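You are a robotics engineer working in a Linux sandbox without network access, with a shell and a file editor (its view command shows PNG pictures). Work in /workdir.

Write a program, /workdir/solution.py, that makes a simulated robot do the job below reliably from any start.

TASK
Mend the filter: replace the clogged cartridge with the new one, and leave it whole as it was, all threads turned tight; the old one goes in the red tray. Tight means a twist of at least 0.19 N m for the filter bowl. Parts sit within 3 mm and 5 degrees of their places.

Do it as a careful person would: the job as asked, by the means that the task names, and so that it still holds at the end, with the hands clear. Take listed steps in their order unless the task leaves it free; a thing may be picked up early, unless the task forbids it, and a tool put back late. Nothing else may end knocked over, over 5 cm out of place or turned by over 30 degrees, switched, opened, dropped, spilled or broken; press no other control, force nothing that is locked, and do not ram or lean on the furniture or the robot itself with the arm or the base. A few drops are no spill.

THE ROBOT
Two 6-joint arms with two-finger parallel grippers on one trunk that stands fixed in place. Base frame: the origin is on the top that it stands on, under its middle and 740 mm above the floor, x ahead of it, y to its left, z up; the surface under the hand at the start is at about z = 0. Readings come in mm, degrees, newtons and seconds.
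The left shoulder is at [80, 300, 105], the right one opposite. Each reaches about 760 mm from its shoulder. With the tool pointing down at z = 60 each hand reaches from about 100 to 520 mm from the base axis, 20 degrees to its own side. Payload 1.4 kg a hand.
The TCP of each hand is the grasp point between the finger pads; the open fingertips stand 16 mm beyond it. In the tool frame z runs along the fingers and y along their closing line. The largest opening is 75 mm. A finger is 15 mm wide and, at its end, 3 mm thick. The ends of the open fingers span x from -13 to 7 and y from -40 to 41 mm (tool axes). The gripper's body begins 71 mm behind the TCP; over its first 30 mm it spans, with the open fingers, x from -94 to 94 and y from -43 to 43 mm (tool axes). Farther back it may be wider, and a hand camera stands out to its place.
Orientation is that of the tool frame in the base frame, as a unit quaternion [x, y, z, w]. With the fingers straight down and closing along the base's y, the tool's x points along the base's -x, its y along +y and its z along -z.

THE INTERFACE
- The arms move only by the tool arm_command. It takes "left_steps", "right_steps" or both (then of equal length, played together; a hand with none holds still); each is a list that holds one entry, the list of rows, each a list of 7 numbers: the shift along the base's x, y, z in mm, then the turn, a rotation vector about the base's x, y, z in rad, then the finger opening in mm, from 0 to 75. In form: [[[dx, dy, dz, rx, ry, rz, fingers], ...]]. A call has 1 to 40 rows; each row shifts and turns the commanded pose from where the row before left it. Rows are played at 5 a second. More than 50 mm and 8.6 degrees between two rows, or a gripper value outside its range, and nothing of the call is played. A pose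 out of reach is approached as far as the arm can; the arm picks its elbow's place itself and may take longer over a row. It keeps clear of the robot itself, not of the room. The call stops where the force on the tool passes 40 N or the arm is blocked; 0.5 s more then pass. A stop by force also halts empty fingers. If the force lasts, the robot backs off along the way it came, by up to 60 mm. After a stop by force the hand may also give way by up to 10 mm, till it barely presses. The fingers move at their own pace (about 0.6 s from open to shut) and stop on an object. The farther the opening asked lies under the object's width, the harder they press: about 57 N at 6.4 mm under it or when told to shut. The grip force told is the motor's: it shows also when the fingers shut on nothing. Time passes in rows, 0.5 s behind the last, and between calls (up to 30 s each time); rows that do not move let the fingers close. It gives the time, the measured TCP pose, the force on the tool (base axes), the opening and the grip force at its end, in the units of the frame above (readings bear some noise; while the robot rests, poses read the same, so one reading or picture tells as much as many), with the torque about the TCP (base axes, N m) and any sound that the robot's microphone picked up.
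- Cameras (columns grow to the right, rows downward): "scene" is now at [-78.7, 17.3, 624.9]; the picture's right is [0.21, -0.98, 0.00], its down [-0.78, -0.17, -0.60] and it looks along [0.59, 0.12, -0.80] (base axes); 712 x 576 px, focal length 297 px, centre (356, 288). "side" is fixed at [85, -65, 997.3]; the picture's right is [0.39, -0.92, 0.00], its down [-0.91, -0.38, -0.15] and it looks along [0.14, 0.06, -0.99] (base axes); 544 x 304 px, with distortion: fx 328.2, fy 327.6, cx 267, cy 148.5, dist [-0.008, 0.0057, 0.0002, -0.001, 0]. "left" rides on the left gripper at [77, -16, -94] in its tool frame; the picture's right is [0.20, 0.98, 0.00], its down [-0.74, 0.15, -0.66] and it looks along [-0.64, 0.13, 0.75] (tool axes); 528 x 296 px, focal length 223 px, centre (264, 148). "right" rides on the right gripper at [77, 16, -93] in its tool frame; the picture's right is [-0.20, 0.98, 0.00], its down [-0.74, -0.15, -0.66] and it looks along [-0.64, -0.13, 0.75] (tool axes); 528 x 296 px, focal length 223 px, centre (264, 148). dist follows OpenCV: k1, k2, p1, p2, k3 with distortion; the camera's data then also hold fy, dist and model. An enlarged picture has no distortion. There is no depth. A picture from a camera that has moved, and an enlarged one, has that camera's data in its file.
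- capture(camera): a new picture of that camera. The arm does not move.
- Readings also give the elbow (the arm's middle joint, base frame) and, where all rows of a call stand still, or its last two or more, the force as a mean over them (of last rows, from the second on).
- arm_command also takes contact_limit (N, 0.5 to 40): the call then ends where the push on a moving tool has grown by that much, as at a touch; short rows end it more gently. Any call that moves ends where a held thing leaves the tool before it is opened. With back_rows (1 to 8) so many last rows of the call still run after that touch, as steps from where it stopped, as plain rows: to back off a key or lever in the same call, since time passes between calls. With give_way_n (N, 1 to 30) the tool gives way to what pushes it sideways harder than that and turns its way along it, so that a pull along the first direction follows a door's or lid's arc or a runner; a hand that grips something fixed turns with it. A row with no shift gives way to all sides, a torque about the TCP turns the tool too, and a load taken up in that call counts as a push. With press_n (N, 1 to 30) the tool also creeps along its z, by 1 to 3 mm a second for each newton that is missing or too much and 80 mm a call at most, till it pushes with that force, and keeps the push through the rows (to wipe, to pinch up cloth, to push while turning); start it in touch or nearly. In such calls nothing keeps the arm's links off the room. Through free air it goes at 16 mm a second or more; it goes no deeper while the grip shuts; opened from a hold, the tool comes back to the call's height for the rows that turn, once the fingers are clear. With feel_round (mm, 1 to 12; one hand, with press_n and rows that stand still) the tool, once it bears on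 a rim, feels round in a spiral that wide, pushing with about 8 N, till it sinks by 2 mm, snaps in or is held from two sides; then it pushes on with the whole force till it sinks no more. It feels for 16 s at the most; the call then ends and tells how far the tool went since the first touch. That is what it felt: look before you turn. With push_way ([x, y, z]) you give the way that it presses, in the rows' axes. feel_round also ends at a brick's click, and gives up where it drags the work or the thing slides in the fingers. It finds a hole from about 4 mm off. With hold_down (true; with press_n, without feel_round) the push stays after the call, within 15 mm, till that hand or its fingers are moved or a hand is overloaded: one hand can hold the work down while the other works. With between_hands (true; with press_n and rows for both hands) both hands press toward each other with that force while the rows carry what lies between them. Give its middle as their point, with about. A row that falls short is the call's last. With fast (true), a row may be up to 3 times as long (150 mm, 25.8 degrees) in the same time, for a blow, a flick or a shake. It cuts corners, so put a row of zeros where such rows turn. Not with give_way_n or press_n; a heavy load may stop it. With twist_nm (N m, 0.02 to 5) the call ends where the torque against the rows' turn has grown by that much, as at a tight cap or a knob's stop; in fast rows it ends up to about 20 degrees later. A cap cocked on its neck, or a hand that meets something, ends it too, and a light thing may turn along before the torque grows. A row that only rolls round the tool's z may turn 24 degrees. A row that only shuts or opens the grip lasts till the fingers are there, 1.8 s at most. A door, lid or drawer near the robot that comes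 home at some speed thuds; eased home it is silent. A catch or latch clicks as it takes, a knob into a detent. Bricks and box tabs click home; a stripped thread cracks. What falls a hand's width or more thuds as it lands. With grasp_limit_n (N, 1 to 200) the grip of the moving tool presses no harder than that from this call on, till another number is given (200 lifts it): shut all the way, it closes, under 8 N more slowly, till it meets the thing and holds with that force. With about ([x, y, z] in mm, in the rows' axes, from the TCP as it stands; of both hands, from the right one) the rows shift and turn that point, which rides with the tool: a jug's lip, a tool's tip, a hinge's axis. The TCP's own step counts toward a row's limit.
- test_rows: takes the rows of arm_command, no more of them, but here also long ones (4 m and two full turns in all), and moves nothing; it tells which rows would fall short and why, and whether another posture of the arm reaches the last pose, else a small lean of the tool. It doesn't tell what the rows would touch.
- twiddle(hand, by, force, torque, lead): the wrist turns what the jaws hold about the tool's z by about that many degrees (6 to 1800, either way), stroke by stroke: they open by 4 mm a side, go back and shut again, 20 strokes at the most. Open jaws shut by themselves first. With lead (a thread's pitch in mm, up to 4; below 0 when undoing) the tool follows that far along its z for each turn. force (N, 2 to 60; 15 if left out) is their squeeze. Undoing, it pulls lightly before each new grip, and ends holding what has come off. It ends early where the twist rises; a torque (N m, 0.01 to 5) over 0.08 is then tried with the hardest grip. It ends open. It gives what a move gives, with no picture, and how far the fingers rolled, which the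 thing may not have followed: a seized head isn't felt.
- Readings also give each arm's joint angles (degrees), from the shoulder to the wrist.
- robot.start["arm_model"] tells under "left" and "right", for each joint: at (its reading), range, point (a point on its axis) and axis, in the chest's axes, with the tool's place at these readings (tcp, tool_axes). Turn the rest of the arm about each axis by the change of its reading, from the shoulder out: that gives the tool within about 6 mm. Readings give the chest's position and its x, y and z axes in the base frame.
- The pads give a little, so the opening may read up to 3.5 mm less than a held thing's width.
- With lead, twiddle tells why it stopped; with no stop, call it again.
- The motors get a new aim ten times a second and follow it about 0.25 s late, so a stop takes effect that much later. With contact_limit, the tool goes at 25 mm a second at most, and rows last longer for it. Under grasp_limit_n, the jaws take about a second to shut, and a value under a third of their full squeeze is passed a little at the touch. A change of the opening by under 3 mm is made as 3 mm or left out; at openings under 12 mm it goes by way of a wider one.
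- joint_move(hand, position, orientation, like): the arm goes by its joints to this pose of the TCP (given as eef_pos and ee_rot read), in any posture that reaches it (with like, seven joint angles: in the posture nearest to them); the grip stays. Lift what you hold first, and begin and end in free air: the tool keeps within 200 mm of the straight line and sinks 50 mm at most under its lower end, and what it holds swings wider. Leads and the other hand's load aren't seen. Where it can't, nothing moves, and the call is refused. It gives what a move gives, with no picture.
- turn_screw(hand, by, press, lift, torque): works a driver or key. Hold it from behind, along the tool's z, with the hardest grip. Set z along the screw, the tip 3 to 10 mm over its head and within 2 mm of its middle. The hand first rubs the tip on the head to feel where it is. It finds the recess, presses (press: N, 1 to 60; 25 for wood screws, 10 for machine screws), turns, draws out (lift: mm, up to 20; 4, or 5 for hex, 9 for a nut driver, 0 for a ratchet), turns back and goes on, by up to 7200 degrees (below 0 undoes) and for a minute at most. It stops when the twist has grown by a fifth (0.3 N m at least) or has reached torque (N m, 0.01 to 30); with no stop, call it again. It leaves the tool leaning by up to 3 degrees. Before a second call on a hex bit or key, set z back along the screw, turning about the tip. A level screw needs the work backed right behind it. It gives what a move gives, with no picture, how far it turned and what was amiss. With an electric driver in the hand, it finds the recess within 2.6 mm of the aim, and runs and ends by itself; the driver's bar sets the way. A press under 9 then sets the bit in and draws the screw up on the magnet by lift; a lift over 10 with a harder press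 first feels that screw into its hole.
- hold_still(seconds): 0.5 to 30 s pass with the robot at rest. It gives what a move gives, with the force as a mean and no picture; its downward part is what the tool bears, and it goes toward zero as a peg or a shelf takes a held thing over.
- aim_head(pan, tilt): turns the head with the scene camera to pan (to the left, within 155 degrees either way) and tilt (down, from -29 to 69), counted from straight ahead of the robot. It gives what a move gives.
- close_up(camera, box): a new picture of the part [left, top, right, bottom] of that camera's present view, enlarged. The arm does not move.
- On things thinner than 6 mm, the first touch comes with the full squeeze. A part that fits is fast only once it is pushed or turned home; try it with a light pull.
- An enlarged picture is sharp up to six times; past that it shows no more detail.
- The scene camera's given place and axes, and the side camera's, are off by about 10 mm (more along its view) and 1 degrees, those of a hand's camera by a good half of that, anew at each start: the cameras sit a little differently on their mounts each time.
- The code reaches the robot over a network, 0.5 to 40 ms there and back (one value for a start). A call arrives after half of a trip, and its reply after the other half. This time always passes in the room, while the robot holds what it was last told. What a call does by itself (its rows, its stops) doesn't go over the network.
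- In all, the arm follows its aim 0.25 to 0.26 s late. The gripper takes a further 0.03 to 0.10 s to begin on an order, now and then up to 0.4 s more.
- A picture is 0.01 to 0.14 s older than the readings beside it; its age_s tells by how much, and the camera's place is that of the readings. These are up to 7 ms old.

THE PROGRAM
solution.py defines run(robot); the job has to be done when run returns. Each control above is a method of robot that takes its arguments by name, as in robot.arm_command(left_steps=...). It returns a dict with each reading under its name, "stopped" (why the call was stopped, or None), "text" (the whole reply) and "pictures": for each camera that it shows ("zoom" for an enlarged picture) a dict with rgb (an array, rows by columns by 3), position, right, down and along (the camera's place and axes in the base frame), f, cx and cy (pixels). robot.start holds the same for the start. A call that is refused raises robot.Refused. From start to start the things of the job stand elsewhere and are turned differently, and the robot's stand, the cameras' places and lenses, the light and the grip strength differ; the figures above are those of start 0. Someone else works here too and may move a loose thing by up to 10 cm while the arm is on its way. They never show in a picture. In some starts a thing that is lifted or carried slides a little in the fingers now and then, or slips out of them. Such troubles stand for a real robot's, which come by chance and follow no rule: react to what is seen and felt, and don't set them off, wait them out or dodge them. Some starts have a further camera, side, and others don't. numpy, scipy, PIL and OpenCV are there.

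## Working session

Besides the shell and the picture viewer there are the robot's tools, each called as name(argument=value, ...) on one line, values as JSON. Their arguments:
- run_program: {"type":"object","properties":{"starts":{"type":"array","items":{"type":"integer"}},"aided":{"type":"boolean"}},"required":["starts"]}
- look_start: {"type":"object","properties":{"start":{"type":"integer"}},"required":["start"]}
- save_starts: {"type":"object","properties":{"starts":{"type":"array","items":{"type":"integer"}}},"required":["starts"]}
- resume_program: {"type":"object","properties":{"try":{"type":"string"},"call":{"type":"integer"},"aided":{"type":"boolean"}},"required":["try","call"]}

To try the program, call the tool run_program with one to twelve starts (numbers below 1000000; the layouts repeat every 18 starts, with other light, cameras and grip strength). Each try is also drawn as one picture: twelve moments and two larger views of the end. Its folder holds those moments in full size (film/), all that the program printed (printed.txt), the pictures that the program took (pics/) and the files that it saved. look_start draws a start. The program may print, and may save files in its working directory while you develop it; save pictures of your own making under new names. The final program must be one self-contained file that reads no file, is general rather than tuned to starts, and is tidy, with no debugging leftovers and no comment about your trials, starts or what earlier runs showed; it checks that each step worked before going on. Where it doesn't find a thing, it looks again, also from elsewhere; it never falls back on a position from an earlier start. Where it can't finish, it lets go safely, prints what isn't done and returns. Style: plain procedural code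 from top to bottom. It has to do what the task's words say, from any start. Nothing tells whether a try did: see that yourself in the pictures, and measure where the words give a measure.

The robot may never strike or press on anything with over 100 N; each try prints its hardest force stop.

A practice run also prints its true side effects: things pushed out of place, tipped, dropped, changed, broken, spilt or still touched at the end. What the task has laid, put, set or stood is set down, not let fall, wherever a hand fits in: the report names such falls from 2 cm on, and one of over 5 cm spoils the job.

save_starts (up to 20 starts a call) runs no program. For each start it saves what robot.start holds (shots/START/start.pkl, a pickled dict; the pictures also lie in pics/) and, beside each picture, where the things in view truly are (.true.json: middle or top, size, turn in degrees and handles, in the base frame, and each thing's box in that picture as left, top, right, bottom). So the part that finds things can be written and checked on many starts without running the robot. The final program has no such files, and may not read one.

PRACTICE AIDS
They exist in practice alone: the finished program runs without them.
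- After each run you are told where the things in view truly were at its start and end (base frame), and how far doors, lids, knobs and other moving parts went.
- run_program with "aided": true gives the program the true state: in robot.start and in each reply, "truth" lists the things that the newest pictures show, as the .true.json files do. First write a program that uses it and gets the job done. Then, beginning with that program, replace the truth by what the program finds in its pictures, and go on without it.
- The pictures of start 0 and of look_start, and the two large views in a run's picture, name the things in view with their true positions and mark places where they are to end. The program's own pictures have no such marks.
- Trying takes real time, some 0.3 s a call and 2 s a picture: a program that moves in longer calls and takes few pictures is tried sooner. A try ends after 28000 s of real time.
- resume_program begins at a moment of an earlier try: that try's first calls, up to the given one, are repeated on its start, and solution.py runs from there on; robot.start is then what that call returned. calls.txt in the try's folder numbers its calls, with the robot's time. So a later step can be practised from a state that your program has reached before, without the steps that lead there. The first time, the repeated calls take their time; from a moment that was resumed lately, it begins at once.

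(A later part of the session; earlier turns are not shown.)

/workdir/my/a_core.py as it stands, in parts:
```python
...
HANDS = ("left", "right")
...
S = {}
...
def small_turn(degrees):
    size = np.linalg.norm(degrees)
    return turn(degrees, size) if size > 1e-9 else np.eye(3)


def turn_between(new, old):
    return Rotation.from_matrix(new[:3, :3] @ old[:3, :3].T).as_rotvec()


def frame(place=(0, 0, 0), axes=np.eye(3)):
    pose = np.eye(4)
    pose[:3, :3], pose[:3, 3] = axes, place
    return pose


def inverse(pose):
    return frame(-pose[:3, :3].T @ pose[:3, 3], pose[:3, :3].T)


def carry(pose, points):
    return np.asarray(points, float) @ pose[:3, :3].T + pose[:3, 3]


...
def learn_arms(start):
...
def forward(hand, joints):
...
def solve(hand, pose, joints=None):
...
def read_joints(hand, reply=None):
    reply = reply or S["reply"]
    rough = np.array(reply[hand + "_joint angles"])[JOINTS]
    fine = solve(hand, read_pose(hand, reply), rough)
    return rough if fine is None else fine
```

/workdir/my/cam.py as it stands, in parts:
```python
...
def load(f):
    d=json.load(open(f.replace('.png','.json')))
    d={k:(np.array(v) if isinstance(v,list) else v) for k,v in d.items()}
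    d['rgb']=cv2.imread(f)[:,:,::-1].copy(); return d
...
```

```bash
cd /workdir; cat > my/t4.py <<'EOF'
import sys; sys.path.insert(0,'/workdir/my')
from t2 import *
from scipy.optimize import least_squares
def sag(h,q):
    T,pts,ax=forward(h,q)
    masses=[((pts[1]+pts[2])/2,1.0,1),((pts[2]+pts[3])/2,1.0,2),(pts[4],.5,3),(carry(T,(0,0,-90)),.9,5)]
    tq=np.zeros(6)
    for c,m,upto in masses:
        for j in range(upto+1): tq[j]+=np.cross(c-pts[j],[0,0,-9.8*m])@ax[j]/1000
    return tq
mode=sys.argv[1]
tot=0
for d,h,st,o,Co,V in pickle.load(open('my/views.pkl','rb')):
    S['reply']=st; learn_arms(st); M=S[h]['mount']
    qm=np.mean([v[1] for v in V],0); TQ=[sag(h,v[1]) for v in V]
    if 'p' in mode and d.endswith('t1') : print(np.array(TQ),np.array([v[1] for v in V]))
    def res(p,raw=False):
        R=[]
        for (t,q,cam,Cx,g),tq in zip(V,TQ):
            T=frame(p[12:15],small_turn(p[15:18]))@forward(h,q+p[:6]+p[18:24]*(q-qm)/57+p[24:30]*tq)[0]@frame(p[30:33])@M@frame(p[6:9],small_turn(p[9:12]))
            D=inverse(T)@cam; e=np.r_[D[:3,3],np.degrees(Rotation.from_matrix(D[:3,:3]).as_rotvec())]
            if raw:
                Tt=T@inverse(M@frame(p[6:9],small_turn(p[9:12]))); Tc=cam@inverse(M@frame(p[6:9],small_turn(p[9:12])))
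                R.append(np.r_[Tc[:3,3]-Tt[:3,3],np.degrees(turn_between(Tc,Tt))]); continue
            R.append(np.linalg.solve(np.linalg.cholesky(Cx*2+np.diag([.5,.5,.5,.15,.15,.15])**2),e))
        if raw: return np.array(R)
        return np.r_[np.concatenate(R),p[:6]/3,np.linalg.solve(np.linalg.cholesky(Co*2),p[6:12]-o),p[12:18]/(np.array([5,5,5,.5,.5,.5]) if 'b' in mode else .001),p[18:24]/(1.5 if 'g' in mode else .001),p[24:30]/(.5 if 's' in mode else .0001),p[30:33]/(3 if 't' in mode else .001)]
    r=least_squares(res,np.r_[np.zeros(6),o,np.zeros(21)],loss='soft_l1',x_scale='jac'); tot+=r.cost
    print(d[-3:],h[0],'dq',r.x[:6],*(['base',r.x[12:18]] if 'b' in mode else []),*(['gain',r.x[18:24]] if 'g' in mode else []),*(['sag',r.x[25:28]] if 's' in mode else []),*(['tool',r.x[30:33]] if 't' in mode else []),round(r.cost,1),'rms',np.sqrt((res(r.x,True)**2).mean(0))[:3])
print(mode,tot)
EOF
for m in b g sp gs t; do python3 my/t4.py $m; done
```

```text
rt1 l dq [-0.06  0.35  0.55 -3.76 -1.08 -0.8 ] base [-12.85   1.89   3.24   0.43  -0.58   0.31] 13.6 rms [1.08 1.49 0.73]
rt1 r dq [ 0.69 -0.01  0.56 -3.81  1.39 -1.13] base [-12.09   1.41   2.12  -0.39  -0.45  -0.23] 11.9 rms [0.94 1.04 0.79]
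t10 l dq [-1.07  0.73  1.62  1.02 -2.32 -0.43] base [ 5.2   6.36  5.12  0.29 -0.24 -0.12] 14.0 rms [0.94 0.9  0.66]
t10 r dq [ 0.02  0.74 -0.59 -0.73 -0.75  1.59] base [-4.81 -4.3  -1.12 -0.12 -0.45 -0.24] 13.5 rms [0.8  1.19 0.73]
rt2 l dq [-0.41  0.08  1.89 -0.64 -0.51  1.27] base [ 1.21  3.5   6.57  0.26 -0.22 -0.02] 14.9 rms [0.97 1.59 0.78]
rt2 r dq [ 1.51 -0.16  0.63 -2.85  3.73  2.96] base [-8.2  -0.85  1.61 -0.27 -0.38 -0.21] 13.1 rms [1.01 1.12 0.66]
rt7 l dq [-0.02  0.99  0.01  2.11  1.   -3.7 ] base [ 6.07 -0.08 -2.7   0.34 -0.51 -0.22] 15.4 rms [0.87 1.09 0.6 ]
rt7 r dq [ 0.09  0.28  1.41 -0.11  1.8   0.57] base [ 1.59 -0.53  2.17 -0.44 -0.68  0.08] 14.2 rms [0.95 1.17 0.83]
b 110.57532917331216
rt1 l dq [ 1.86 -2.19  1.22 -1.99 -0.46  0.24] gain [ 1.5   2.23  0.05 -1.18 -0.53  0.4 ] 32.2 rms [1.86 0.56 0.81]
rt1 r dq [ 2.76 -1.63  0.9  -2.52  1.96 -0.01] gain [ 0.78  1.66  0.17 -0.67 -0.3   0.23] 28.9 rms [1.75 0.85 0.64]
t10 l dq [-1.8   0.57  0.18  2.91 -2.04 -1.15] gain [ 0.48  1.1   0.51 -0.32 -0.34  0.15] 14.7 rms [0.93 0.7  0.38]
t10 r dq [ 0.54 -1.18  0.09  0.4  -0.46  2.09] gain [ 2.44  1.74  0.5  -0.89 -0.43  0.48] 18.0 rms [0.97 0.82 0.97]
rt2 l dq [-0.59 -0.16 -0.01  1.59 -0.27  1.01] gain [ 0.91  2.05  1.26  0.13 -0.1   0.12] 9.5 rms [0.54 0.76 0.46]
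rt2 r dq [ 2.92 -1.92  0.82 -1.27  4.17  3.81] gain [ 1.47  1.9   0.26 -1.01 -0.69  0.31] 22.5 rms [1.25 0.26 0.64]
rt7 l dq [-0.23  1.67 -1.07  2.51  1.49 -4.26] gain [ 0.34  0.72  1.16  0.25 -0.07  0.16] 11.3 rms [0.51 0.68 0.7 ]
rt7 r dq [ 0.51  0.72 -0.48  1.58  2.4   0.42] gain [ 0.32  0.93  0.75 -0.13 -0.69  0.02] 12.2 rms [0.65 0.47 0.52]
g 149.18000356511823
[[ 0.    5.53  4.66  0.1   0.   -0.  ]
 [ 0.    2.78  5.26  0.62  0.   -0.  ]
 [ 0.    6.7   4.68  0.18  0.19 -0.  ]
 [ 0.    6.76  4.68  0.17 -0.19 -0.  ]
 [ 0.    6.74  4.99  0.44  0.   -0.  ]
 [ 0.    6.39  4.66 -0.03 -0.    0.  ]
 [ 0.    2.4   5.8   1.12  0.   -0.  ]
 [ 0.    2.7   5.27  0.63 -0.    0.  ]] [[ 51.06   6.71  82.89  80.35  89.98   0.05]
 [ 51.14 -19.25 114.01  57.4   89.7   -0.07]
 [ 58.38  15.63  71.54  85.36  99.22  51.33]
 [ 44.07  16.13  71.35  85.29  80.55 -51.36]
 [ 51.23  13.49  76.08  68.84  89.72  -0.12]
 [ 51.39  13.31  89.91  71.35  90.33  -0.01]
 [ 51.46 -26.99 135.51  23.5   90.07   0.32]
 [ 51.51 -20.03 114.81  56.95  90.33   0.2 ]]
rt1 l dq [ 1.79 -3.57  3.   -3.01 -0.53  0.41] sag [ 0.28 -0.28  0.96] 35.9 rms [1.92 0.92 0.94]
[[ 0.    5.47  4.67  0.11  0.    0.  ]
 [ 0.    2.76  5.25  0.61  0.   -0.  ]
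 [ 0.    6.69  4.69  0.18 -0.19  0.  ]
 [ 0.    6.73  4.68  0.18  0.19 -0.  ]
 [ 0.    6.72  5.    0.45  0.    0.  ]
 [ 0.    6.35  4.66 -0.04 -0.    0.  ]
 [ 0.    2.36  5.81  1.12  0.   -0.  ]
 [ 0.    2.71  5.26  0.62 -0.    0.  ]] [[ 51.22   6.15  83.48  80.    90.17   0.44]
 [ 51.37 -19.43 114.21  57.44  89.82  -0.24]
 [ 44.16  15.48  71.93  84.99  80.64 -51.41]
 [ 58.33  15.79  71.58  85.05  99.15  51.38]
 [ 51.43  13.23  76.49  68.48  90.19   0.25]
 [ 51.24  13.04  90.49  71.18  90.1   -0.25]
 [ 51.33 -27.3  135.66  23.6   89.88   0.27]
 [ 51.17 -19.87 114.64  57.16  90.27  -0.34]]
rt1 r dq [ 2.76 -2.73  1.52 -3.1   1.98  0.08] sag [ 0.21 -0.08  0.57] 31.3 rms [1.92 0.85 0.73]
t10 l dq [-1.8  -0.51 -0.74  2.19 -2.06 -1.17] sag [0.12 0.29 0.35] 15.9 rms [1.   0.88 0.51]
t10 r dq [ 0.49 -1.55  1.36 -0.53 -0.48  1.88] sag [ 0.2  -0.16  0.65] 22.3 rms [1.14 0.99 0.87]
rt2 l dq [-0.58 -1.43 -1.64  0.81 -0.27  0.92] sag [0.16 0.45 0.27] 14.3 rms [0.86 1.34 0.5 ]
rt2 r dq [ 2.84 -2.6   2.12 -2.21  4.13  3.92] sag [ 0.22 -0.19  0.76] 25.7 rms [1.35 0.47 0.65]
rt7 l dq [-0.21  1.72 -2.35  2.24  1.5  -4.23] sag [-0.02  0.28  0.27] 13.7 rms [0.67 1.05 0.96]
rt7 r dq [ 0.52  0.15 -1.43  1.01  2.41  0.42] sag [0.06 0.26 0.42] 13.3 rms [0.8  0.76 0.52]
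sp 172.4188035068757
rt1 l dq [ 1.87 -2.17  3.39 -2.12 -0.43  0.3 ] gain [ 1.4   2.09  0.28 -1.   -0.69  0.39] sag [ 0.   -0.44  0.46] 31.1 rms [1.78 0.64 0.87]
rt1 r dq [ 2.77 -1.97  1.99 -2.63  1.96 -0.  ] gain [ 0.78  1.21  0.3  -0.5  -0.31  0.23] sag [ 0.07 -0.22  0.31] 28.4 rms [1.69 0.92 0.62]
t10 l dq [-1.8   0.02 -0.02  2.7  -2.04 -1.14] gain [ 0.64  0.71  0.54  0.03 -0.19  0.19] sag [0.08 0.05 0.31] 14.1 rms [0.9  0.7  0.38]
t10 r dq [ 0.55 -1.53  2.11  0.27 -0.46  2.1 ] gain [ 2.38  1.23  0.71 -0.75 -0.48  0.47] sag [ 0.13 -0.41  0.57] 16.3 rms [0.71 0.6  0.95]
rt2 l dq [-0.59 -0.97 -0.36  1.39 -0.26  1.  ] gain [1.02 1.31 1.23 0.44 0.05 0.12] sag [0.12 0.09 0.25] 9.0 rms [0.51 0.77 0.37]
rt2 r dq [ 2.93 -2.24  2.39 -1.42  4.17  3.83] gain [ 1.42  1.4   0.45 -0.73 -0.71  0.3 ] sag [ 0.08 -0.31  0.46] 21.6 rms [1.13 0.38 0.61]
rt7 l dq [-0.23  1.33 -1.87  2.31  1.49 -4.25] gain [0.41 0.27 1.05 0.74 0.14 0.18] sag [0.09 0.17 0.29] 10.5 rms [0.48 0.63 0.66]
rt7 r dq [ 0.51 -0.1  -0.83  1.32  2.4   0.41] gain [ 0.37  0.18  0.76  0.36 -0.44  0.01] sag [0.14 0.09 0.39] 11.2 rms [0.6  0.43 0.39]
gs 142.07474973701736
rt1 l dq [ 1.39 -0.62 -0.63 -1.34 -0.6  -0.33] tool [ 4.22 -2.61  0.13] 46.6 rms [3.   2.53 2.26]
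rt1 r dq [ 2.27 -0.57 -0.28 -2.1   1.64 -0.77] tool [ 2.42  2.37 -0.23] 38.3 rms [2.44 1.74 1.53]
t10 l dq [-1.47  0.74  0.98  1.91 -1.89 -0.71] tool [-0.08  2.11 -4.18] 13.2 rms [0.59 0.9  0.76]
t10 r dq [ 0.43 -0.33 -0.36  0.02 -0.5   1.91] tool [ 3.65  0.32 -1.2 ] 19.7 rms [1.35 1.41 1.23]
rt2 l dq [-0.48  0.22  0.96  0.32 -0.22  1.13] tool [ 0.13  0.67 -5.99] 11.5 rms [0.6  1.44 0.58]
rt2 r dq [ 2.41 -0.74 -0.12 -1.27  3.96  3.21] tool [ 3.43  2.04 -1.29] 29.1 rms [2.12 1.62 1.42]
rt7 l dq [-0.02  1.49  0.54  0.96  1.6  -3.98] tool [-0.9   1.13 -6.25] 15.7 rms [0.74 1.11 1.25]
rt7 r dq [0.45 0.71 0.64 0.32 2.39 0.35] tool [-0.13  0.21 -4.54] 14.3 rms [0.68 0.9  0.68]
t 188.3490298375921
```

```bash
cd /workdir; cat > my/t5.py <<'EOF'
import sys; sys.path.insert(0,'/workdir/my')
from t2 import *
st=pickle.load(open('shots/0/start.pkl','rb')); S['reply']=st; learn_arms(st)
for h in HANDS:
    T,p,a=forward(h,S[h]['at']); print(h,'at',S[h]['at'],'range',S[h]['range'].tolist()); print(p); print('in tool',carry(inverse(T),p)[3:],(a@T[:3,:3])[3:])
print(st.keys())
log=pickle.load(open('runs/007_start0/log.pkl','rb'))
print(log[5][1]['text'])
EOF
python3 my/t5.py; ls runs/008_start0 runs/008_start0/pics runs/007_start0/pics; head -c 2500 runs/007_start0/out.txt
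```

```text
left at [ 0.41 25.84 76.99 78.51 89.76  0.4 ] range [[-148.0, 173.0], [-88.0, 118.0], [2.0, 175.0], [-88.0, 88.0], [2.0, 178.0], [-118.0, 118.0]]
[[ 60.1 299.9  64.1]
 [ 80.1 299.7 105. ]
 [195.2 298.9 342.6]
 [447.4 297.1 346.7]
 [485.1 296.9 271.8]
 [444.8 297.  237.5]]
in tool [[ -44.06   -0.38 -240.3 ]
 [ -83.51   -0.28 -166.31]
 [ -44.03   -0.04 -131.07]] [[-0.01  1.   -0.  ]
 [-1.   -0.01  0.  ]
 [ 0.    0.   -1.  ]]
right at [ 0.4  26.51 73.63 81.91 89.7   0.34] range [[-148.0, 173.0], [-88.0, 118.0], [2.0, 175.0], [-88.0, 88.0], [2.0, 178.0], [-118.0, 118.0]]
[[  60.1 -300.1   64.1]
 [  80.1 -299.9  105. ]
 [ 197.9 -299.1  341.3]
 [ 449.7 -297.4  357.2]
 [ 486.5 -297.2  281.8]
 [ 445.8 -297.3  248. ]]
in tool [[ -44.05    0.43 -240.33]
 [ -83.52    0.23 -166.29]
 [ -44.05   -0.   -131.06]] [[ 0.01  1.    0.01]
 [ 1.   -0.01 -0.  ]
 [-0.    0.    1.  ]]
dict_keys(['stopped', 'text', 't', 'left_eef_pos', 'left_ee_rot', 'left_contact_force', 'left_wrist_torque', 'left_grip_width', 'left_gripper_force', 'left_joint angles', 'left_elbow', 'right_eef_pos', 'right_ee_rot', 'right_contact_force', 'right_wrist_torque', 'right_grip_width', 'right_gripper_force', 'right_joint angles', 'right_elbow', 'chest position', 'chest axes', 'head pan, tilt', 'pictures', 'arm_model'])
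t: 101.8
left_eef_pos: [397.7, 296.6, 107.6]
left_ee_rot: [0.0, 1.0, -0.002, -0.011]
left_contact_force: [0.9, 0.0, 0.6]
left_wrist_torque: [-0.02, -0.02, -0.01]
left_grip_width: 75.0
left_gripper_force: 0.1
left_joint angles: [0.4, 25.8, 0.0, 77.0, 78.5, 89.8, 0.4]
left_elbow: [195.0, 299.1, 342.9]
right_eef_pos: [257.1, 6.7, 99.6]
right_ee_rot: [0.009, 1.0, -0.006, 0.018]
right_contact_force: [-0.5, 0.6, 0.4]
right_wrist_torque: [-0.01, 0.01, 0.0]
right_grip_width: 70.1
right_gripper_force: 0.1
right_joint angles: [52.7, 25.6, 0.0, 78.5, 75.1, 92.1, 53.6]
right_elbow: [141.1, -192.9, 342.9]
right joints allow a turn about the tool's z of: [60.0, -180.0]
chest position: [0.1, -0.1, 105.0]
chest axes: [[1.0, 0.0, 0.0], [0.0, 1.0, 0.0], [0.0, 0.0, 1.0]]
head pan, tilt: [12.0, 53.1]
runs/007_start0/pics:
100_right.json
100_right.png
110_right.json
110_right.png
119_right.json
119_right.png
129_right.json
129_right.png
138_right.json
138_right.png
148_right.json
148_right.png
155_right.json
155_right.png
156_zoom.json
156_zoom.png

runs/008_start0:
calls.txt
film
film.png
log.pkl
out.txt
pics
printed.txt
solution.py

runs/008_start0/pics:
132_right.json
132_right.png
133_zoom.json
133_zoom.png
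135_right.json
135_right.png
136_zoom.json
136_zoom.png
139_right.json
139_right.png
140_zoom.json
140_zoom.png
142_right.json
142_right.png
143_zoom.json
143_zoom.png
145_right.json
145_right.png
146_zoom.json
146_zoom.png
150_right.json
150_right.png
151_zoom.json
151_zoom.png
153_right.json
153_right.png
154_zoom.json
154_zoom.png
155_zoom.json
155_zoom.png
156_zoom.json
156_zoom.png
158_right.json
158_right.png
159_zoom.json
159_zoom.png
161_right.json
161_right.png
162_zoom.json
162_zoom.png
165_right.json
165_right.png
166_zoom.json
166_zoom.png
173_right.json
173_right.png
174_zoom.json
174_zoom.png
pull t 97.0 p [255.4   5.7 108.4] err [ -1.6   0.3 -10.8] [ 0.3  0.4 -0.6] F [-1.4, -0.3, -2.8] T [0.02, -0.06, -0.03] w 55.2 22.5 q [ 63.9  25.   78.   76.5  91.7 -54.3] 
pull t 98.1 p [255.    5.3 108.6] err [ -2.   -0.1 -16.6] [-0.2  0.7 -0.6] F [-1.0, -2.2, -5.5] T [0.16, -0.28, 0.02] w 55.2 22.5 q [ 63.9  25.5  77.3  77.3  91.7 -54.4] 
   truth [('filter bo', [251.0, 1.0, 105.0], 23.0, 0), ('filter he', [251.0, 1.0, 42.0], -90.0, 0)]
relax t 99.0 p [255.2   5.8 107.8] err [-1.8  0.4 -0.4] [ 0.7  0.3 -0.4] F [1.4, 3.2, 5.8] T [-0.23, 0.28, -0.08] w 55.2 22.6 q [ 63.9  24.6  78.6  75.8  91.7 -54.5] 
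open t 99.9 p [255.8   7.3 106.6] err [-1.2  1.9 -1.6] [ 0.9  0.2 -0.2] F [-0.2, 0.9, 1.1] T [-0.02, -0.02, -0.03] w 70.1 0.0 q [ 63.9  24.7  78.8  75.3  91.7 -54.8] 
back t 101.8 p [257.1   6.7  99.6] err [ 0.1  1.3 -7.6] [-0.2  0.2  0.1] F [-0.5, 0.6, 0.4] T [-0.01, 0.01, 0.0] w 70.1 0.1 q [52.7 25.6 78.5 75.1 92.1 53.6] 
grip t 103.3 p [256.2   1.3  98.3] err [-0.8 -4.1 -8.9] [-0.9  0.3  0.1] F [-0.8, -1.7, 0.0] T [-0.1, -0.02, 0.03] w 55.5 20.8 q [52.4 25.2 79.5 75.2 92.5 53.5] 
turn t 106.7 p [255.5   5.3 102. ] err [-1.5 -0.1 -6.2] [ 0.1  0.4 -1. ] F [-1.8, 1.0, 1.0] T [0.16, -0.3, -0.04] w 55.2 21.7 q [ 63.9  25.1  79.3  75.1  91.9 -54.1] 
pull t 107.8 p [255.6   4.6 102.8] err [ -1.4  -0.8 -16.4] [-0.7  0.8 -0.8] F [-2.1, -1.8, -5.7] T [0.2, -0.35, -0.09] w 55.2 21.8 q [ 63.8  25.9  78.1  76.5  91.9 -54.2] 
pull t 108.9 p [255.6   4.3 103.2] err [ -1.4  -1.1 -22. ] [-0.9  1.  -0.7] F [-2.1, -3.0, -9.6] T [0.05, -0.3, -0.09] w 55.2 22.3 q [ 63.8  26.   77.8  76.9  91.8 -54.3] 
   truth [('filter bo', [251.0, 1.0, 106.0], 142.0, 0), ('filter he', [251.0, 1.0, 42.0], -90.0, 0)]
relax t 109.8 p [255.7   5.2 102.3] err [-1.3 -0.2 -5.9] [ 0.   0.7 -0.4] F [-0.5, 3.5, 4.4] T [-0.2, 0.25, -0.06] w 55.2 21.8 q [ 63.8  25.2  79.   75.5  91.6 -54.8] 
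open t 110.7 p [255.9   5.2 102.3] err [-1.1 -0.2 -5.9] [0.  0.7 0.1] F [0.3, 1.1, 0.3] T [-0.02, 0.01, 0.0] w 70.1 0.1 q [ 63.7  25.2  79.   75.5  91.6 -55.1] 
back t 112.8 p [257.6   5.8  98.8] err [ 0.6  0.4 -8.4] [ 0.  -0.   0.5] F [-0.7, 0.0, -0.4] T [-0.01, -0.02, 0.03] w 70.1 0.0 q [52.5 25.2 79.2 74.5 92.1 53.2] 
grip t 114.4 p [256.4   1.5  98.3] err [-0.6 -3.9 -8.9] [-0.9  0.2  0.2] F [0.4, -2.1, -0.2] T [-0.06, -0.03, -0.03] w 54.6 22.5 q [52.5 25.2 79.5 75.2 92.5 53.4] 
turn t 117.7 p [255.3   5.9 102.6] err [-1.7  0.5 -5.6] [ 0.3  0.3 -1.1] F [-1.3, 0.8, 1.7] T [0.22, -0.43, -0.08] w 54.2 22.2 q [ 63.9
```

```bash
cd /workdir; cat my/a_core.py > solution.py; cat >> solution.py <<'EOF'
import pickle
def run(robot):
    S['reply']=robot.start; learn_arms(robot.start); L=[]
    qc={h:read_joints(h) for h in HANDS}
    def go(q1,tag,still=1):
        n=int(max(max(np.abs(q1[h]-qc[h]).max() for h in HANDS)/4,1)); A={}
        for h in HANDS:
            rows=[];prev=S[h]['aim']
            for k in range(1,n+1):
                T=forward(h,qc[h]+(q1[h]-qc[h])*k/n)[0]; rows.append([*map(float,T[:3,3]-prev[:3,3]),*map(float,turn_between(T,prev)),75]); prev=T
            A[h+'_steps']=[rows+[[0]*6+[75]]*still]; S[h]['aim']=prev; qc[h]=q1[h]
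        r=S['reply']=robot.arm_command(**A)
        L.append((tag,dict(qc),{k:v for k,v in r.items() if k not in('pictures','truth')}))
    for base in ([0,10,80,70,90,0],[15,-15,105,50,90,20]):
        q0={h:np.array(base,float) for h in HANDS}
        go(q0,'base')
        for d in (3,0,-3,-2.7,-2.4,-2.1,-1.8,-1.5,-1.2,-.9,-.6,-.3,0,.3,0.6):
            go({h:q0[h]+d*np.array([1,1,1,1,1,1])*np.array([.6,.6,.6,1.5,1.5,1.5]) for h in HANDS},d,still=0)
        go(dict(qc),'still',still=4)
    pickle.dump((robot.start,L),open('data.pkl','wb'))
EOF
```

```text
(no output)
```

run_program(starts=[0,1])

```text
start 0: the program crashed; ended at 2 s after 2 calls; force stops 0; side effects: none; picture: runs/011_start0/film.png
truly, at the start (base frame, mm): new cartridge middle [211.0, -148.0, 47.0], turned 58.0 degrees; centring cap middle [250.0, 0.0, 126.0], turned -90.0 degrees; filter bowl middle [250.0, 0.0, 98.0], turned -90.0 degrees; clogged cartridge middle [250.0, 0.0, 91.0], turned -90.0 degrees; scrap tray top [260.0, 205.0, 16.0], turned -90.0 degrees; teal t-shirt middle [389.0, -408.0, 29.0], its own corners (two of the hem, then the upper outer ends) [[443.0, -392.0, 1.0], [431.0, -455.0, 1.0], [397.0, -508.0, 2.0], [344.0, -392.0, 1.0]], the middle of its top edge [394.0, -462.0, 27.0], 21% lying open; red tray middle [260.0, 205.0, 27.0], turned -90.0 degrees; yellow t-shirt middle [476.0, 456.0, 35.0], its own corners (two of the hem, then the upper outer ends) [[572.0, 470.0, 2.0], [485.0, 490.0, 2.0], [400.0, 523.0, 1.0], [515.0, 369.0, 1.0]], the middle of its top edge [390.0, 406.0, 9.0], 22% lying open; filter leaflet middle [567.0, 15.0, 133.0], turned -89.0 degrees; filter parts board middle [295.0, 0.0, 12.0], turned -90.0 degrees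; filter head middle [250.0, 0.0, 42.0], turned -90.0 degrees
truly, at the end (base frame, mm): new cartridge middle [211.0, -148.0, 47.0], turned 58.0 degrees; centring cap middle [250.0, 0.0, 126.0], turned -90.0 degrees; filter bowl middle [250.0, 0.0, 98.0], turned -90.0 degrees; clogged cartridge middle [250.0, 0.0, 91.0], turned -90.0 degrees; scrap tray top [260.0, 205.0, 16.0], turned -90.0 degrees; teal t-shirt middle [389.0, -408.0, 29.0], its own corners (two of the hem, then the upper outer ends) [[443.0, -392.0, 1.0], [431.0, -455.0, 1.0], [397.0, -508.0, 2.0], [344.0, -392.0, 1.0]], the middle of its top edge [394.0, -462.0, 27.0], 21% lying open; yellow t-shirt middle [476.0, 456.0, 35.0], its own corners (two of the hem, then the upper outer ends) [[572.0, 470.0, 2.0], [485.0, 490.0, 2.0], [400.0, 523.0, 1.0], [515.0, 369.0, 1.0]], the middle of its top edge [390.0, 406.0, 9.0], 22% lying open; red tray middle [260.0, 205.0, 27.0], turned -90.0 degrees; filter leaflet middle [567.0, 15.0, 133.0], turned -89.0 degrees; filter parts board middle [295.0, 0.0, 12.0], turned -90.0 degrees; filter head middle [250.0, 0.0, 42.0], turned -90.0 degrees
Traceback (most recent call last):
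  File "solution.py", line 134, in run
    go({h:q0[h]+d*np.array([1,1,1,1,1,1])*np.array([.6,.6,.6,1.5,1.5,1.5]) for h in HANDS},d,still=0)
    ~~^^^^^^^^^^^^^^^^^^^^^^^^^^^^^^^^^^^^^^^^^^^^^^^^^^^^^^^^^^^^^^^^^^^^^^^^^^^^^^^^^^^^^^^^^^^^^^^
  File "solution.py", line 128, in go
    r=S['reply']=robot.arm_command(**A)
                 ~~~~~~~~~~~~~~~~~^^^^^
Refused: row 1 steps farther than a row can; nothing moved

start 1: the program crashed; ended at 2 s after 2 calls; force stops 0; side effects: none; picture: runs/011_start1/film.png
truly, at the start (base frame, mm): new cartridge middle [303.0, -250.0, 47.0], turned -54.0 degrees; centring cap middle [300.0, 0.0, 126.0], turned -90.0 degrees; filter bowl middle [300.0, 0.0, 98.0], turned -90.0 degrees; clogged cartridge middle [300.0, 0.0, 91.0], turned -90.0 degrees; scrap tray top [310.0, 205.0, 16.0], turned -90.0 degrees; teal t-shirt middle [439.0, -408.0, 29.0], its own corners (two of the hem, then the upper outer ends) [[493.0, -392.0, 1.0], [481.0, -455.0, 1.0], [447.0, -508.0, 2.0], [394.0, -392.0, 1.0]], the middle of its top edge [444.0, -462.0, 27.0], 21% lying open; red tray middle [310.0, 205.0, 27.0], turned -90.0 degrees; yellow t-shirt middle [526.0, 456.0, 35.0], its own corners (two of the hem, then the upper outer ends) [[622.0, 470.0, 2.0], [535.0, 490.0, 2.0], [450.0, 523.0, 1.0], [565.0, 369.0, 1.0]], the middle of its top edge [440.0, 406.0, 9.0], 22% lying open; filter parts board middle [345.0, 0.0, 12.0], turned -90.0 degrees; filter head middle [300.0, 0.0, 42.0], turned -90.0 degrees; filter leaflet middle [620.0, 16.0, 133.0], turned -87.0 degrees
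truly, at the end (base frame, mm): new cartridge middle [303.0, -250.0, 47.0], turned -54.0 degrees; centring cap middle [300.0, 0.0, 126.0], turned -90.0 degrees; filter bowl middle [300.0, 0.0, 98.0], turned -90.0 degrees; clogged cartridge middle [300.0, 0.0, 91.0], turned -90.0 degrees; scrap tray top [310.0, 205.0, 16.0], turned -90.0 degrees; teal t-shirt middle [439.0, -408.0, 29.0], its own corners (two of the hem, then the upper outer ends) [[493.0, -392.0, 1.0], [481.0, -455.0, 1.0], [447.0, -508.0, 2.0], [394.0, -392.0, 1.0]], the middle of its top edge [444.0, -462.0, 27.0], 21% lying open; red tray middle [310.0, 205.0, 27.0], turned -90.0 degrees; yellow t-shirt middle [526.0, 456.0, 35.0], its own corners (two of the hem, then the upper outer ends) [[622.0, 470.0, 2.0], [535.0, 490.0, 2.0], [450.0, 523.0, 1.0], [565.0, 369.0, 1.0]], the middle of its top edge [440.0, 406.0, 9.0], 22% lying open; filter parts board middle [345.0, 0.0, 12.0], turned -90.0 degrees; filter head middle [300.0, 0.0, 42.0], turned -90.0 degrees; filter leaflet middle [620.0, 16.0, 133.0], turned -87.0 degrees
Traceback (most recent call last):
  File "solution.py", line 134, in run
    go({h:q0[h]+d*np.array([1,1,1,1,1,1])*np.array([.6,.6,.6,1.5,1.5,1.5]) for h in HANDS},d,still=0)
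    ~~^^^^^^^^^^^^^^^^^^^^^^^^^^^^^^^^^^^^^^^^^^^^^^^^^^^^^^^^^^^^^^^^^^^^^^^^^^^^^^^^^^^^^^^^^^^^^^^
  File "solution.py", line 128, in go
    r=S['reply']=robot.arm_command(**A)
                 ~~~~~~~~~~~~~~~~~^^^^^
Refused: row 1 steps farther than a row can; nothing moved
```

```bash
cd /workdir; sed -i 's|for h in HANDS)/4,1))|for h in HANDS)/2.5+1,1))|' solution.py
```

```text
(no output)
```

run_program(starts=[0,1], aided=true)

```text
start 0: the program ran to its end; ended at 31 s after 34 calls; force stops 0; side effects: none; picture: runs/012_start0/film.png
truly, at the start (base frame, mm): new cartridge middle [211.0, -148.0, 47.0], turned 58.0 degrees; centring cap middle [250.0, 0.0, 126.0], turned -90.0 degrees; filter bowl middle [250.0, 0.0, 98.0], turned -90.0 degrees; clogged cartridge middle [250.0, 0.0, 91.0], turned -90.0 degrees; scrap tray top [260.0, 205.0, 16.0], turned -90.0 degrees; teal t-shirt middle [389.0, -408.0, 29.0], its own corners (two of the hem, then the upper outer ends) [[443.0, -392.0, 1.0], [431.0, -455.0, 1.0], [397.0, -508.0, 2.0], [344.0, -392.0, 1.0]], the middle of its top edge [394.0, -462.0, 27.0], 21% lying open; red tray middle [260.0, 205.0, 27.0], turned -90.0 degrees; yellow t-shirt middle [476.0, 456.0, 35.0], its own corners (two of the hem, then the upper outer ends) [[572.0, 470.0, 2.0], [485.0, 490.0, 2.0], [400.0, 523.0, 1.0], [515.0, 369.0, 1.0]], the middle of its top edge [390.0, 406.0, 9.0], 22% lying open; filter leaflet middle [567.0, 15.0, 133.0], turned -89.0 degrees; filter parts board middle [295.0, 0.0, 12.0], turned -90.0 degrees; filter head middle [250.0, 0.0, 42.0], turned -90.0 degrees
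truly, at the end (base frame, mm): new cartridge middle [211.0, -148.0, 47.0], turned 58.0 degrees; centring cap middle [250.0, 0.0, 126.0], turned -90.0 degrees; filter bowl middle [250.0, 0.0, 98.0], turned -90.0 degrees; clogged cartridge middle [250.0, 0.0, 91.0], turned -90.0 degrees; scrap tray top [260.0, 205.0, 16.0], turned -90.0 degrees; red tray middle [260.0, 205.0, 27.0], turned -90.0 degrees; teal t-shirt middle [389.0, -408.0, 29.0], its own corners (two of the hem, then the upper outer ends) [[443.0, -392.0, 1.0], [431.0, -455.0, 1.0], [397.0, -508.0, 2.0], [344.0, -392.0, 1.0]], the middle of its top edge [394.0, -462.0, 27.0], 21% lying open; filter parts board middle [295.0, 0.0, 12.0], turned -90.0 degrees; filter head middle [250.0, 0.0, 42.0], turned -90.0 degrees; filter leaflet middle [567.0, 15.0, 133.0], turned -89.0 degrees; yellow t-shirt middle [476.0, 456.0, 35.0], its own corners (two of the hem, then the upper outer ends) [[572.0, 470.0, 2.0], [485.0, 490.0, 2.0], [400.0, 523.0, 1.0], [515.0, 369.0, 1.0]], the middle of its top edge [390.0, 406.0, 9.0], 22% lying open

start 1: the program ran to its end; ended at 32 s after 34 calls; force stops 0; side effects: none; picture: runs/012_start1/film.png
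truly, at the start (base frame, mm): new cartridge middle [303.0, -250.0, 47.0], turned -54.0 degrees; centring cap middle [300.0, 0.0, 126.0], turned -90.0 degrees; filter bowl middle [300.0, 0.0, 98.0], turned -90.0 degrees; clogged cartridge middle [300.0, 0.0, 91.0], turned -90.0 degrees; scrap tray top [310.0, 205.0, 16.0], turned -90.0 degrees; teal t-shirt middle [439.0, -408.0, 29.0], its own corners (two of the hem, then the upper outer ends) [[493.0, -392.0, 1.0], [481.0, -455.0, 1.0], [447.0, -508.0, 2.0], [394.0, -392.0, 1.0]], the middle of its top edge [444.0, -462.0, 27.0], 21% lying open; red tray middle [310.0, 205.0, 27.0], turned -90.0 degrees; yellow t-shirt middle [526.0, 456.0, 35.0], its own corners (two of the hem, then the upper outer ends) [[622.0, 470.0, 2.0], [535.0, 490.0, 2.0], [450.0, 523.0, 1.0], [565.0, 369.0, 1.0]], the middle of its top edge [440.0, 406.0, 9.0], 22% lying open; filter parts board middle [345.0, 0.0, 12.0], turned -90.0 degrees; filter head middle [300.0, 0.0, 42.0], turned -90.0 degrees; filter leaflet middle [620.0, 16.0, 133.0], turned -87.0 degrees
truly, at the end (base frame, mm): new cartridge middle [303.0, -250.0, 47.0], turned -54.0 degrees; centring cap middle [300.0, 0.0, 126.0], turned -90.0 degrees; filter bowl middle [300.0, 0.0, 98.0], turned -90.0 degrees; clogged cartridge middle [300.0, 0.0, 91.0], turned -90.0 degrees; scrap tray top [310.0, 205.0, 16.0], turned -90.0 degrees; red tray middle [310.0, 205.0, 27.0], turned -90.0 degrees; filter head middle [300.0, 0.0, 42.0], turned -90.0 degrees; filter parts board middle [345.0, 0.0, 12.0], turned -90.0 degrees; teal t-shirt middle [439.0, -408.0, 29.0], its own corners (two of the hem, then the upper outer ends) [[493.0, -392.0, 1.0], [481.0, -455.0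, 1.0], [447.0, -508.0, 2.0], [394.0, -392.0, 1.0]], the middle of its top edge [444.0, -462.0, 27.0], 21% lying open; filter leaflet middle [620.0, 16.0, 133.0], turned -87.0 degrees; yellow t-shirt middle [526.0, 456.0, 35.0], its own corners (two of the hem, then the upper outer ends) [[622.0, 470.0, 2.0], [535.0, 490.0, 2.0], [450.0, 523.0, 1.0], [565.0, 369.0, 1.0]], the middle of its top edge [440.0, 406.0, 9.0], 22% lying open
```

```bash
cd /workdir; cat > my/t6.py <<'EOF'
import sys; sys.path.insert(0,'/workdir/my')
from t2 import *
def jac(h,q):
    T,p,a=forward(h,q); return np.vstack([np.cross(a,T[:3,3]-p).T/1000,a.T])
for d,h in (('runs/012_start0','right'),('runs/012_start1','left')):
    st,L=pickle.load(open(d+'/data.pkl','rb')); S['reply']=st; learn_arms(st)
    for tag,qc,r in L[:17]+L[17:20]+L[-1:]:
        q=read_joints(h,r); tq=jac(h,q).T@np.r_[r[h+'_contact_force'],r[h+'_wrist_torque']]
        print(f'{tag:>5}',r['t'],'q',q,'lag',qc[h]-q,'tq',tq)
EOF
python3 my/t6.py
```

```text
 base 2.1 q [ 0.12 10.37 79.87 70.31 90.05  0.23] lag [-0.12 -0.37  0.13 -0.31 -0.05 -0.23] tq [ 0.07  0.18  0.03 -0.12 -0.01 -0.04]
    3 3.1 q [ 1.72 11.66 81.47 74.33 94.24  4.37] lag [0.08 0.14 0.33 0.17 0.26 0.13] tq [-0.01 -0.12 -0.47 -0.36  0.02 -0.02]
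    0 4.0 q [ 0.24 10.45 80.09 70.24 90.41  0.16] lag [-0.24 -0.45 -0.09 -0.24 -0.41 -0.16] tq [ 0.22 -0.29 -0.64 -0.42 -0.05  0.07]
   -3 4.9 q [-1.64  8.82 78.12 66.02 85.99 -4.21] lag [-0.16 -0.62  0.08 -0.52 -0.49 -0.29] tq [ 0.22  0.66  0.99  0.55 -0.06  0.06]
 -2.7 5.6 q [-1.51  8.47 78.43 65.83 86.04 -4.09] lag [-0.11 -0.09 -0.05  0.12 -0.09  0.04] tq [ 0.21  0.32  0.24  0.01 -0.09  0.03]
 -2.4 6.3 q [-1.36  8.46 78.56 66.39 86.32 -3.68] lag [-0.08  0.1  -0.    0.01  0.08  0.08] tq [-0.68  0.35  0.47  0.2   0.34 -0.12]
 -2.1 7.0 q [-1.36  8.6  78.65 66.75 86.63 -3.52] lag [0.1  0.14 0.09 0.1  0.22 0.37] tq [-0.12 -0.1  -0.26 -0.17  0.03 -0.03]
 -1.8 7.8 q [-1.27  8.82 78.77 67.19 87.07 -2.86] lag [0.19 0.1  0.15 0.11 0.23 0.16] tq [ 0.03  0.27  0.41  0.22 -0.02 -0.02]
 -1.5 8.5 q [-1.07  8.92 79.01 67.54 87.5  -2.29] lag [0.17 0.18 0.09 0.21 0.25 0.04] tq [-0.04 -0.41 -0.87 -0.62  0.01  0.  ]
 -1.2 9.2 q [-0.93  9.25 78.87 68.39 87.86 -2.01] lag [ 0.21  0.03  0.41 -0.19  0.34  0.21] tq [-0.44 -0.11 -0.23 -0.14  0.18 -0.08]
 -0.9 10.1 q [-0.53  9.17 79.81 68.3  88.82 -1.23] lag [-0.01  0.29 -0.35  0.35 -0.17 -0.12] tq [-0.24  0.48  0.92  0.56  0.11 -0.04]
 -0.6 10.8 q [-0.4   9.29 79.72 68.75 88.94 -0.78] lag [ 0.04  0.35 -0.08  0.35  0.16 -0.12] tq [ 0.01 -0.05 -0.02  0.01  0.01 -0.05]
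 -0.3 11.5 q [-0.42  9.79 79.67 69.46 89.21 -0.63] lag [0.24 0.03 0.15 0.09 0.34 0.18] tq [-0.27 -0.04  0.29  0.29  0.14 -0.05]
    0 12.2 q [-0.05  9.94 79.89 69.9  89.94 -0.27] lag [0.05 0.06 0.11 0.1  0.06 0.27] tq [-0.65 -0.09 -0.28 -0.26  0.25 -0.01]
  0.3 12.9 q [ 0.06  9.98 80.17 70.27 90.16  0.26] lag [0.12 0.2  0.01 0.18 0.29 0.19] tq [-0.34 -0.17 -0.52 -0.39  0.15 -0.05]
  0.6 13.7 q [ 0.14 10.24 80.11 70.78 90.49  0.75] lag [0.22 0.12 0.25 0.12 0.41 0.15] tq [-0.1  -0.16  0.06  0.16  0.07 -0.09]
still 15.2 q [ 0.08 10.24 80.08 70.8  90.36  0.71] lag [0.28 0.12 0.28 0.1  0.54 0.19] tq [-0.18  0.07  0.3   0.24  0.06 -0.05]
 base 18.1 q [ 14.65 -14.36 104.45  50.32  89.79  19.83] lag [ 0.35 -0.64  0.55 -0.32  0.21  0.17] tq [-0.09 -0.09 -0.    0.07  0.04 -0.01]
    3 19.0 q [ 16.83 -13.39 106.48  54.34  94.71  24.54] lag [-0.03  0.19  0.32  0.16 -0.21 -0.04] tq [ 0.03 -0.16  0.22  0.29 -0.02 -0.07]
    0 20.0 q [ 15.23 -14.89 105.4   50.01  90.17  20.41] lag [-0.23 -0.11 -0.4  -0.01 -0.17 -0.41] tq [-0.04  0.12  0.24  0.14  0.05 -0.02]
still 31.1 q [ 15.1  -14.61 105.26  50.71  90.3   20.57] lag [ 0.26 -0.03  0.1   0.19  0.6   0.33] tq [ 0.07  0.08  0.24  0.15 -0.04 -0.05]
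 base 2.2 q [ 0.08 10.53 79.51 70.38 90.07  0.3 ] lag [-0.08 -0.53  0.49 -0.38 -0.07 -0.3 ] tq [ 0.05  0.07 -0.34 -0.41 -0.01  0.02]
    3 3.1 q [ 1.59 11.48 81.74 74.   94.11  4.13] lag [0.21 0.32 0.06 0.5  0.39 0.37] tq [-0.01 -0.13 -0.26 -0.16  0.05 -0.03]
    0 4.0 q [ 0.08 10.57 80.07 70.26 90.2   0.4 ] lag [-0.08 -0.57 -0.07 -0.26 -0.2  -0.4 ] tq [-0.27  0.37  0.86  0.56  0.16 -0.03]
   -3 5.0 q [-1.8   8.96 77.73 66.19 85.58 -4.27] lag [-0.   -0.76  0.47 -0.69 -0.08 -0.23] tq [ 0.22  0.38  0.49  0.22 -0.12  0.08]
 -2.7 5.7 q [-1.56  8.56 78.04 66.04 85.82 -3.96] lag [-0.06 -0.18  0.34 -0.09  0.13 -0.09] tq [-0.06 -0.07 -0.59 -0.53  0.   -0.05]
 -2.4 6.4 q [-1.66  8.52 78.52 66.15 86.24 -3.71] lag [0.22 0.04 0.04 0.25 0.16 0.11] tq [ 0.25  0.41  0.8   0.51 -0.07  0.06]
 -2.1 7.2 q [-1.43  8.54 78.67 66.55 86.54 -3.32] lag [0.17 0.2  0.07 0.3  0.31 0.17] tq [ 0.13 -0.42 -0.37 -0.08 -0.08  0.  ]
 -1.8 7.9 q [-1.21  8.6  78.96 66.87 87.09 -2.79] lag [ 0.13  0.32 -0.04  0.43  0.21  0.09] tq [ 0.32  0.06  0.11  0.07 -0.13  0.  ]
 -1.5 8.7 q [-0.85  8.82 79.13 67.52 87.78 -2.36] lag [-0.05  0.28 -0.03  0.23 -0.03  0.11] tq [-0.4   0.02  0.03  0.02  0.15 -0.03]
 -1.2 9.5 q [-0.66  8.98 79.49 67.78 88.31 -1.83] lag [-0.06  0.3  -0.21  0.42 -0.11  0.03] tq [ 0.    0.13  0.71  0.58  0.02 -0.05]
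 -0.9 10.2 q [-0.69  9.11 79.73 68.13 88.27 -1.51] lag [ 0.15  0.35 -0.27  0.52  0.38  0.16] tq [ 0.07 -0.19 -0.39 -0.26 -0.07 -0.01]
 -0.6 10.9 q [-0.55  9.44 79.87 68.82 88.72 -1.23] lag [ 0.19  0.2  -0.23  0.28  0.38  0.33] tq [ 0.1   0.34  0.52  0.28 -0.05 -0.02]
 -0.3 11.7 q [-0.19  9.6  79.7  69.29 89.36 -0.76] lag [0.01 0.22 0.12 0.26 0.19 0.31] tq [-0.16 -0.11 -0.17 -0.12  0.05  0.01]
    0 12.4 q [-0.19  9.68 80.16 69.66 89.69 -0.25] lag [ 0.19  0.32 -0.16  0.34  0.31  0.25] tq [-0.06  0.24  0.77  0.55  0.03  0.01]
  0.3 13.2 q [ 0.13  9.77 80.52 69.8  90.4   0.17] lag [ 0.05  0.41 -0.34  0.65  0.05  0.28] tq [-0.33 -0.24 -0.24 -0.1   0.19 -0.04]
  0.6 13.9 q [ 0.37 10.19 80.52 70.56 90.93  1.03] lag [-0.01  0.17 -0.16  0.34 -0.03 -0.13] tq [-0.13  0.59  0.58  0.1   0.06 -0.06]
still 15.4 q [ 0.31 10.19 80.49 70.58 90.8   0.99] lag [ 0.05  0.17 -0.13  0.32  0.1  -0.09] tq [-0.41  0.08  0.21  0.15  0.19 -0.06]
 base 18.4 q [ 14.69 -14.65 104.49  50.54  89.6   19.58] lag [ 0.31 -0.35  0.51 -0.54  0.4   0.42] tq [ 0.15  0.01  0.02  0.02 -0.06  0.08]
    3 19.3 q [ 16.67 -13.4  106.54  54.35  94.46  24.34] lag [0.13 0.2  0.26 0.15 0.04 0.16] tq [ 0.27 -0.14 -0.65 -0.46 -0.15  0.05]
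    0 20.2 q [ 15.2  -14.66 105.09  50.29  90.33  20.32] lag [-0.2  -0.34 -0.09 -0.29 -0.33 -0.32] tq [ 0.56  0.45  1.09  0.63 -0.27  0.08]
still 31.9 q [ 15.46 -14.92 105.62  50.42  90.98  20.83] lag [-0.1   0.28 -0.26  0.48 -0.08  0.07] tq [ 0.19 -0.1  -0.05  0.01 -0.12  0.04]
```

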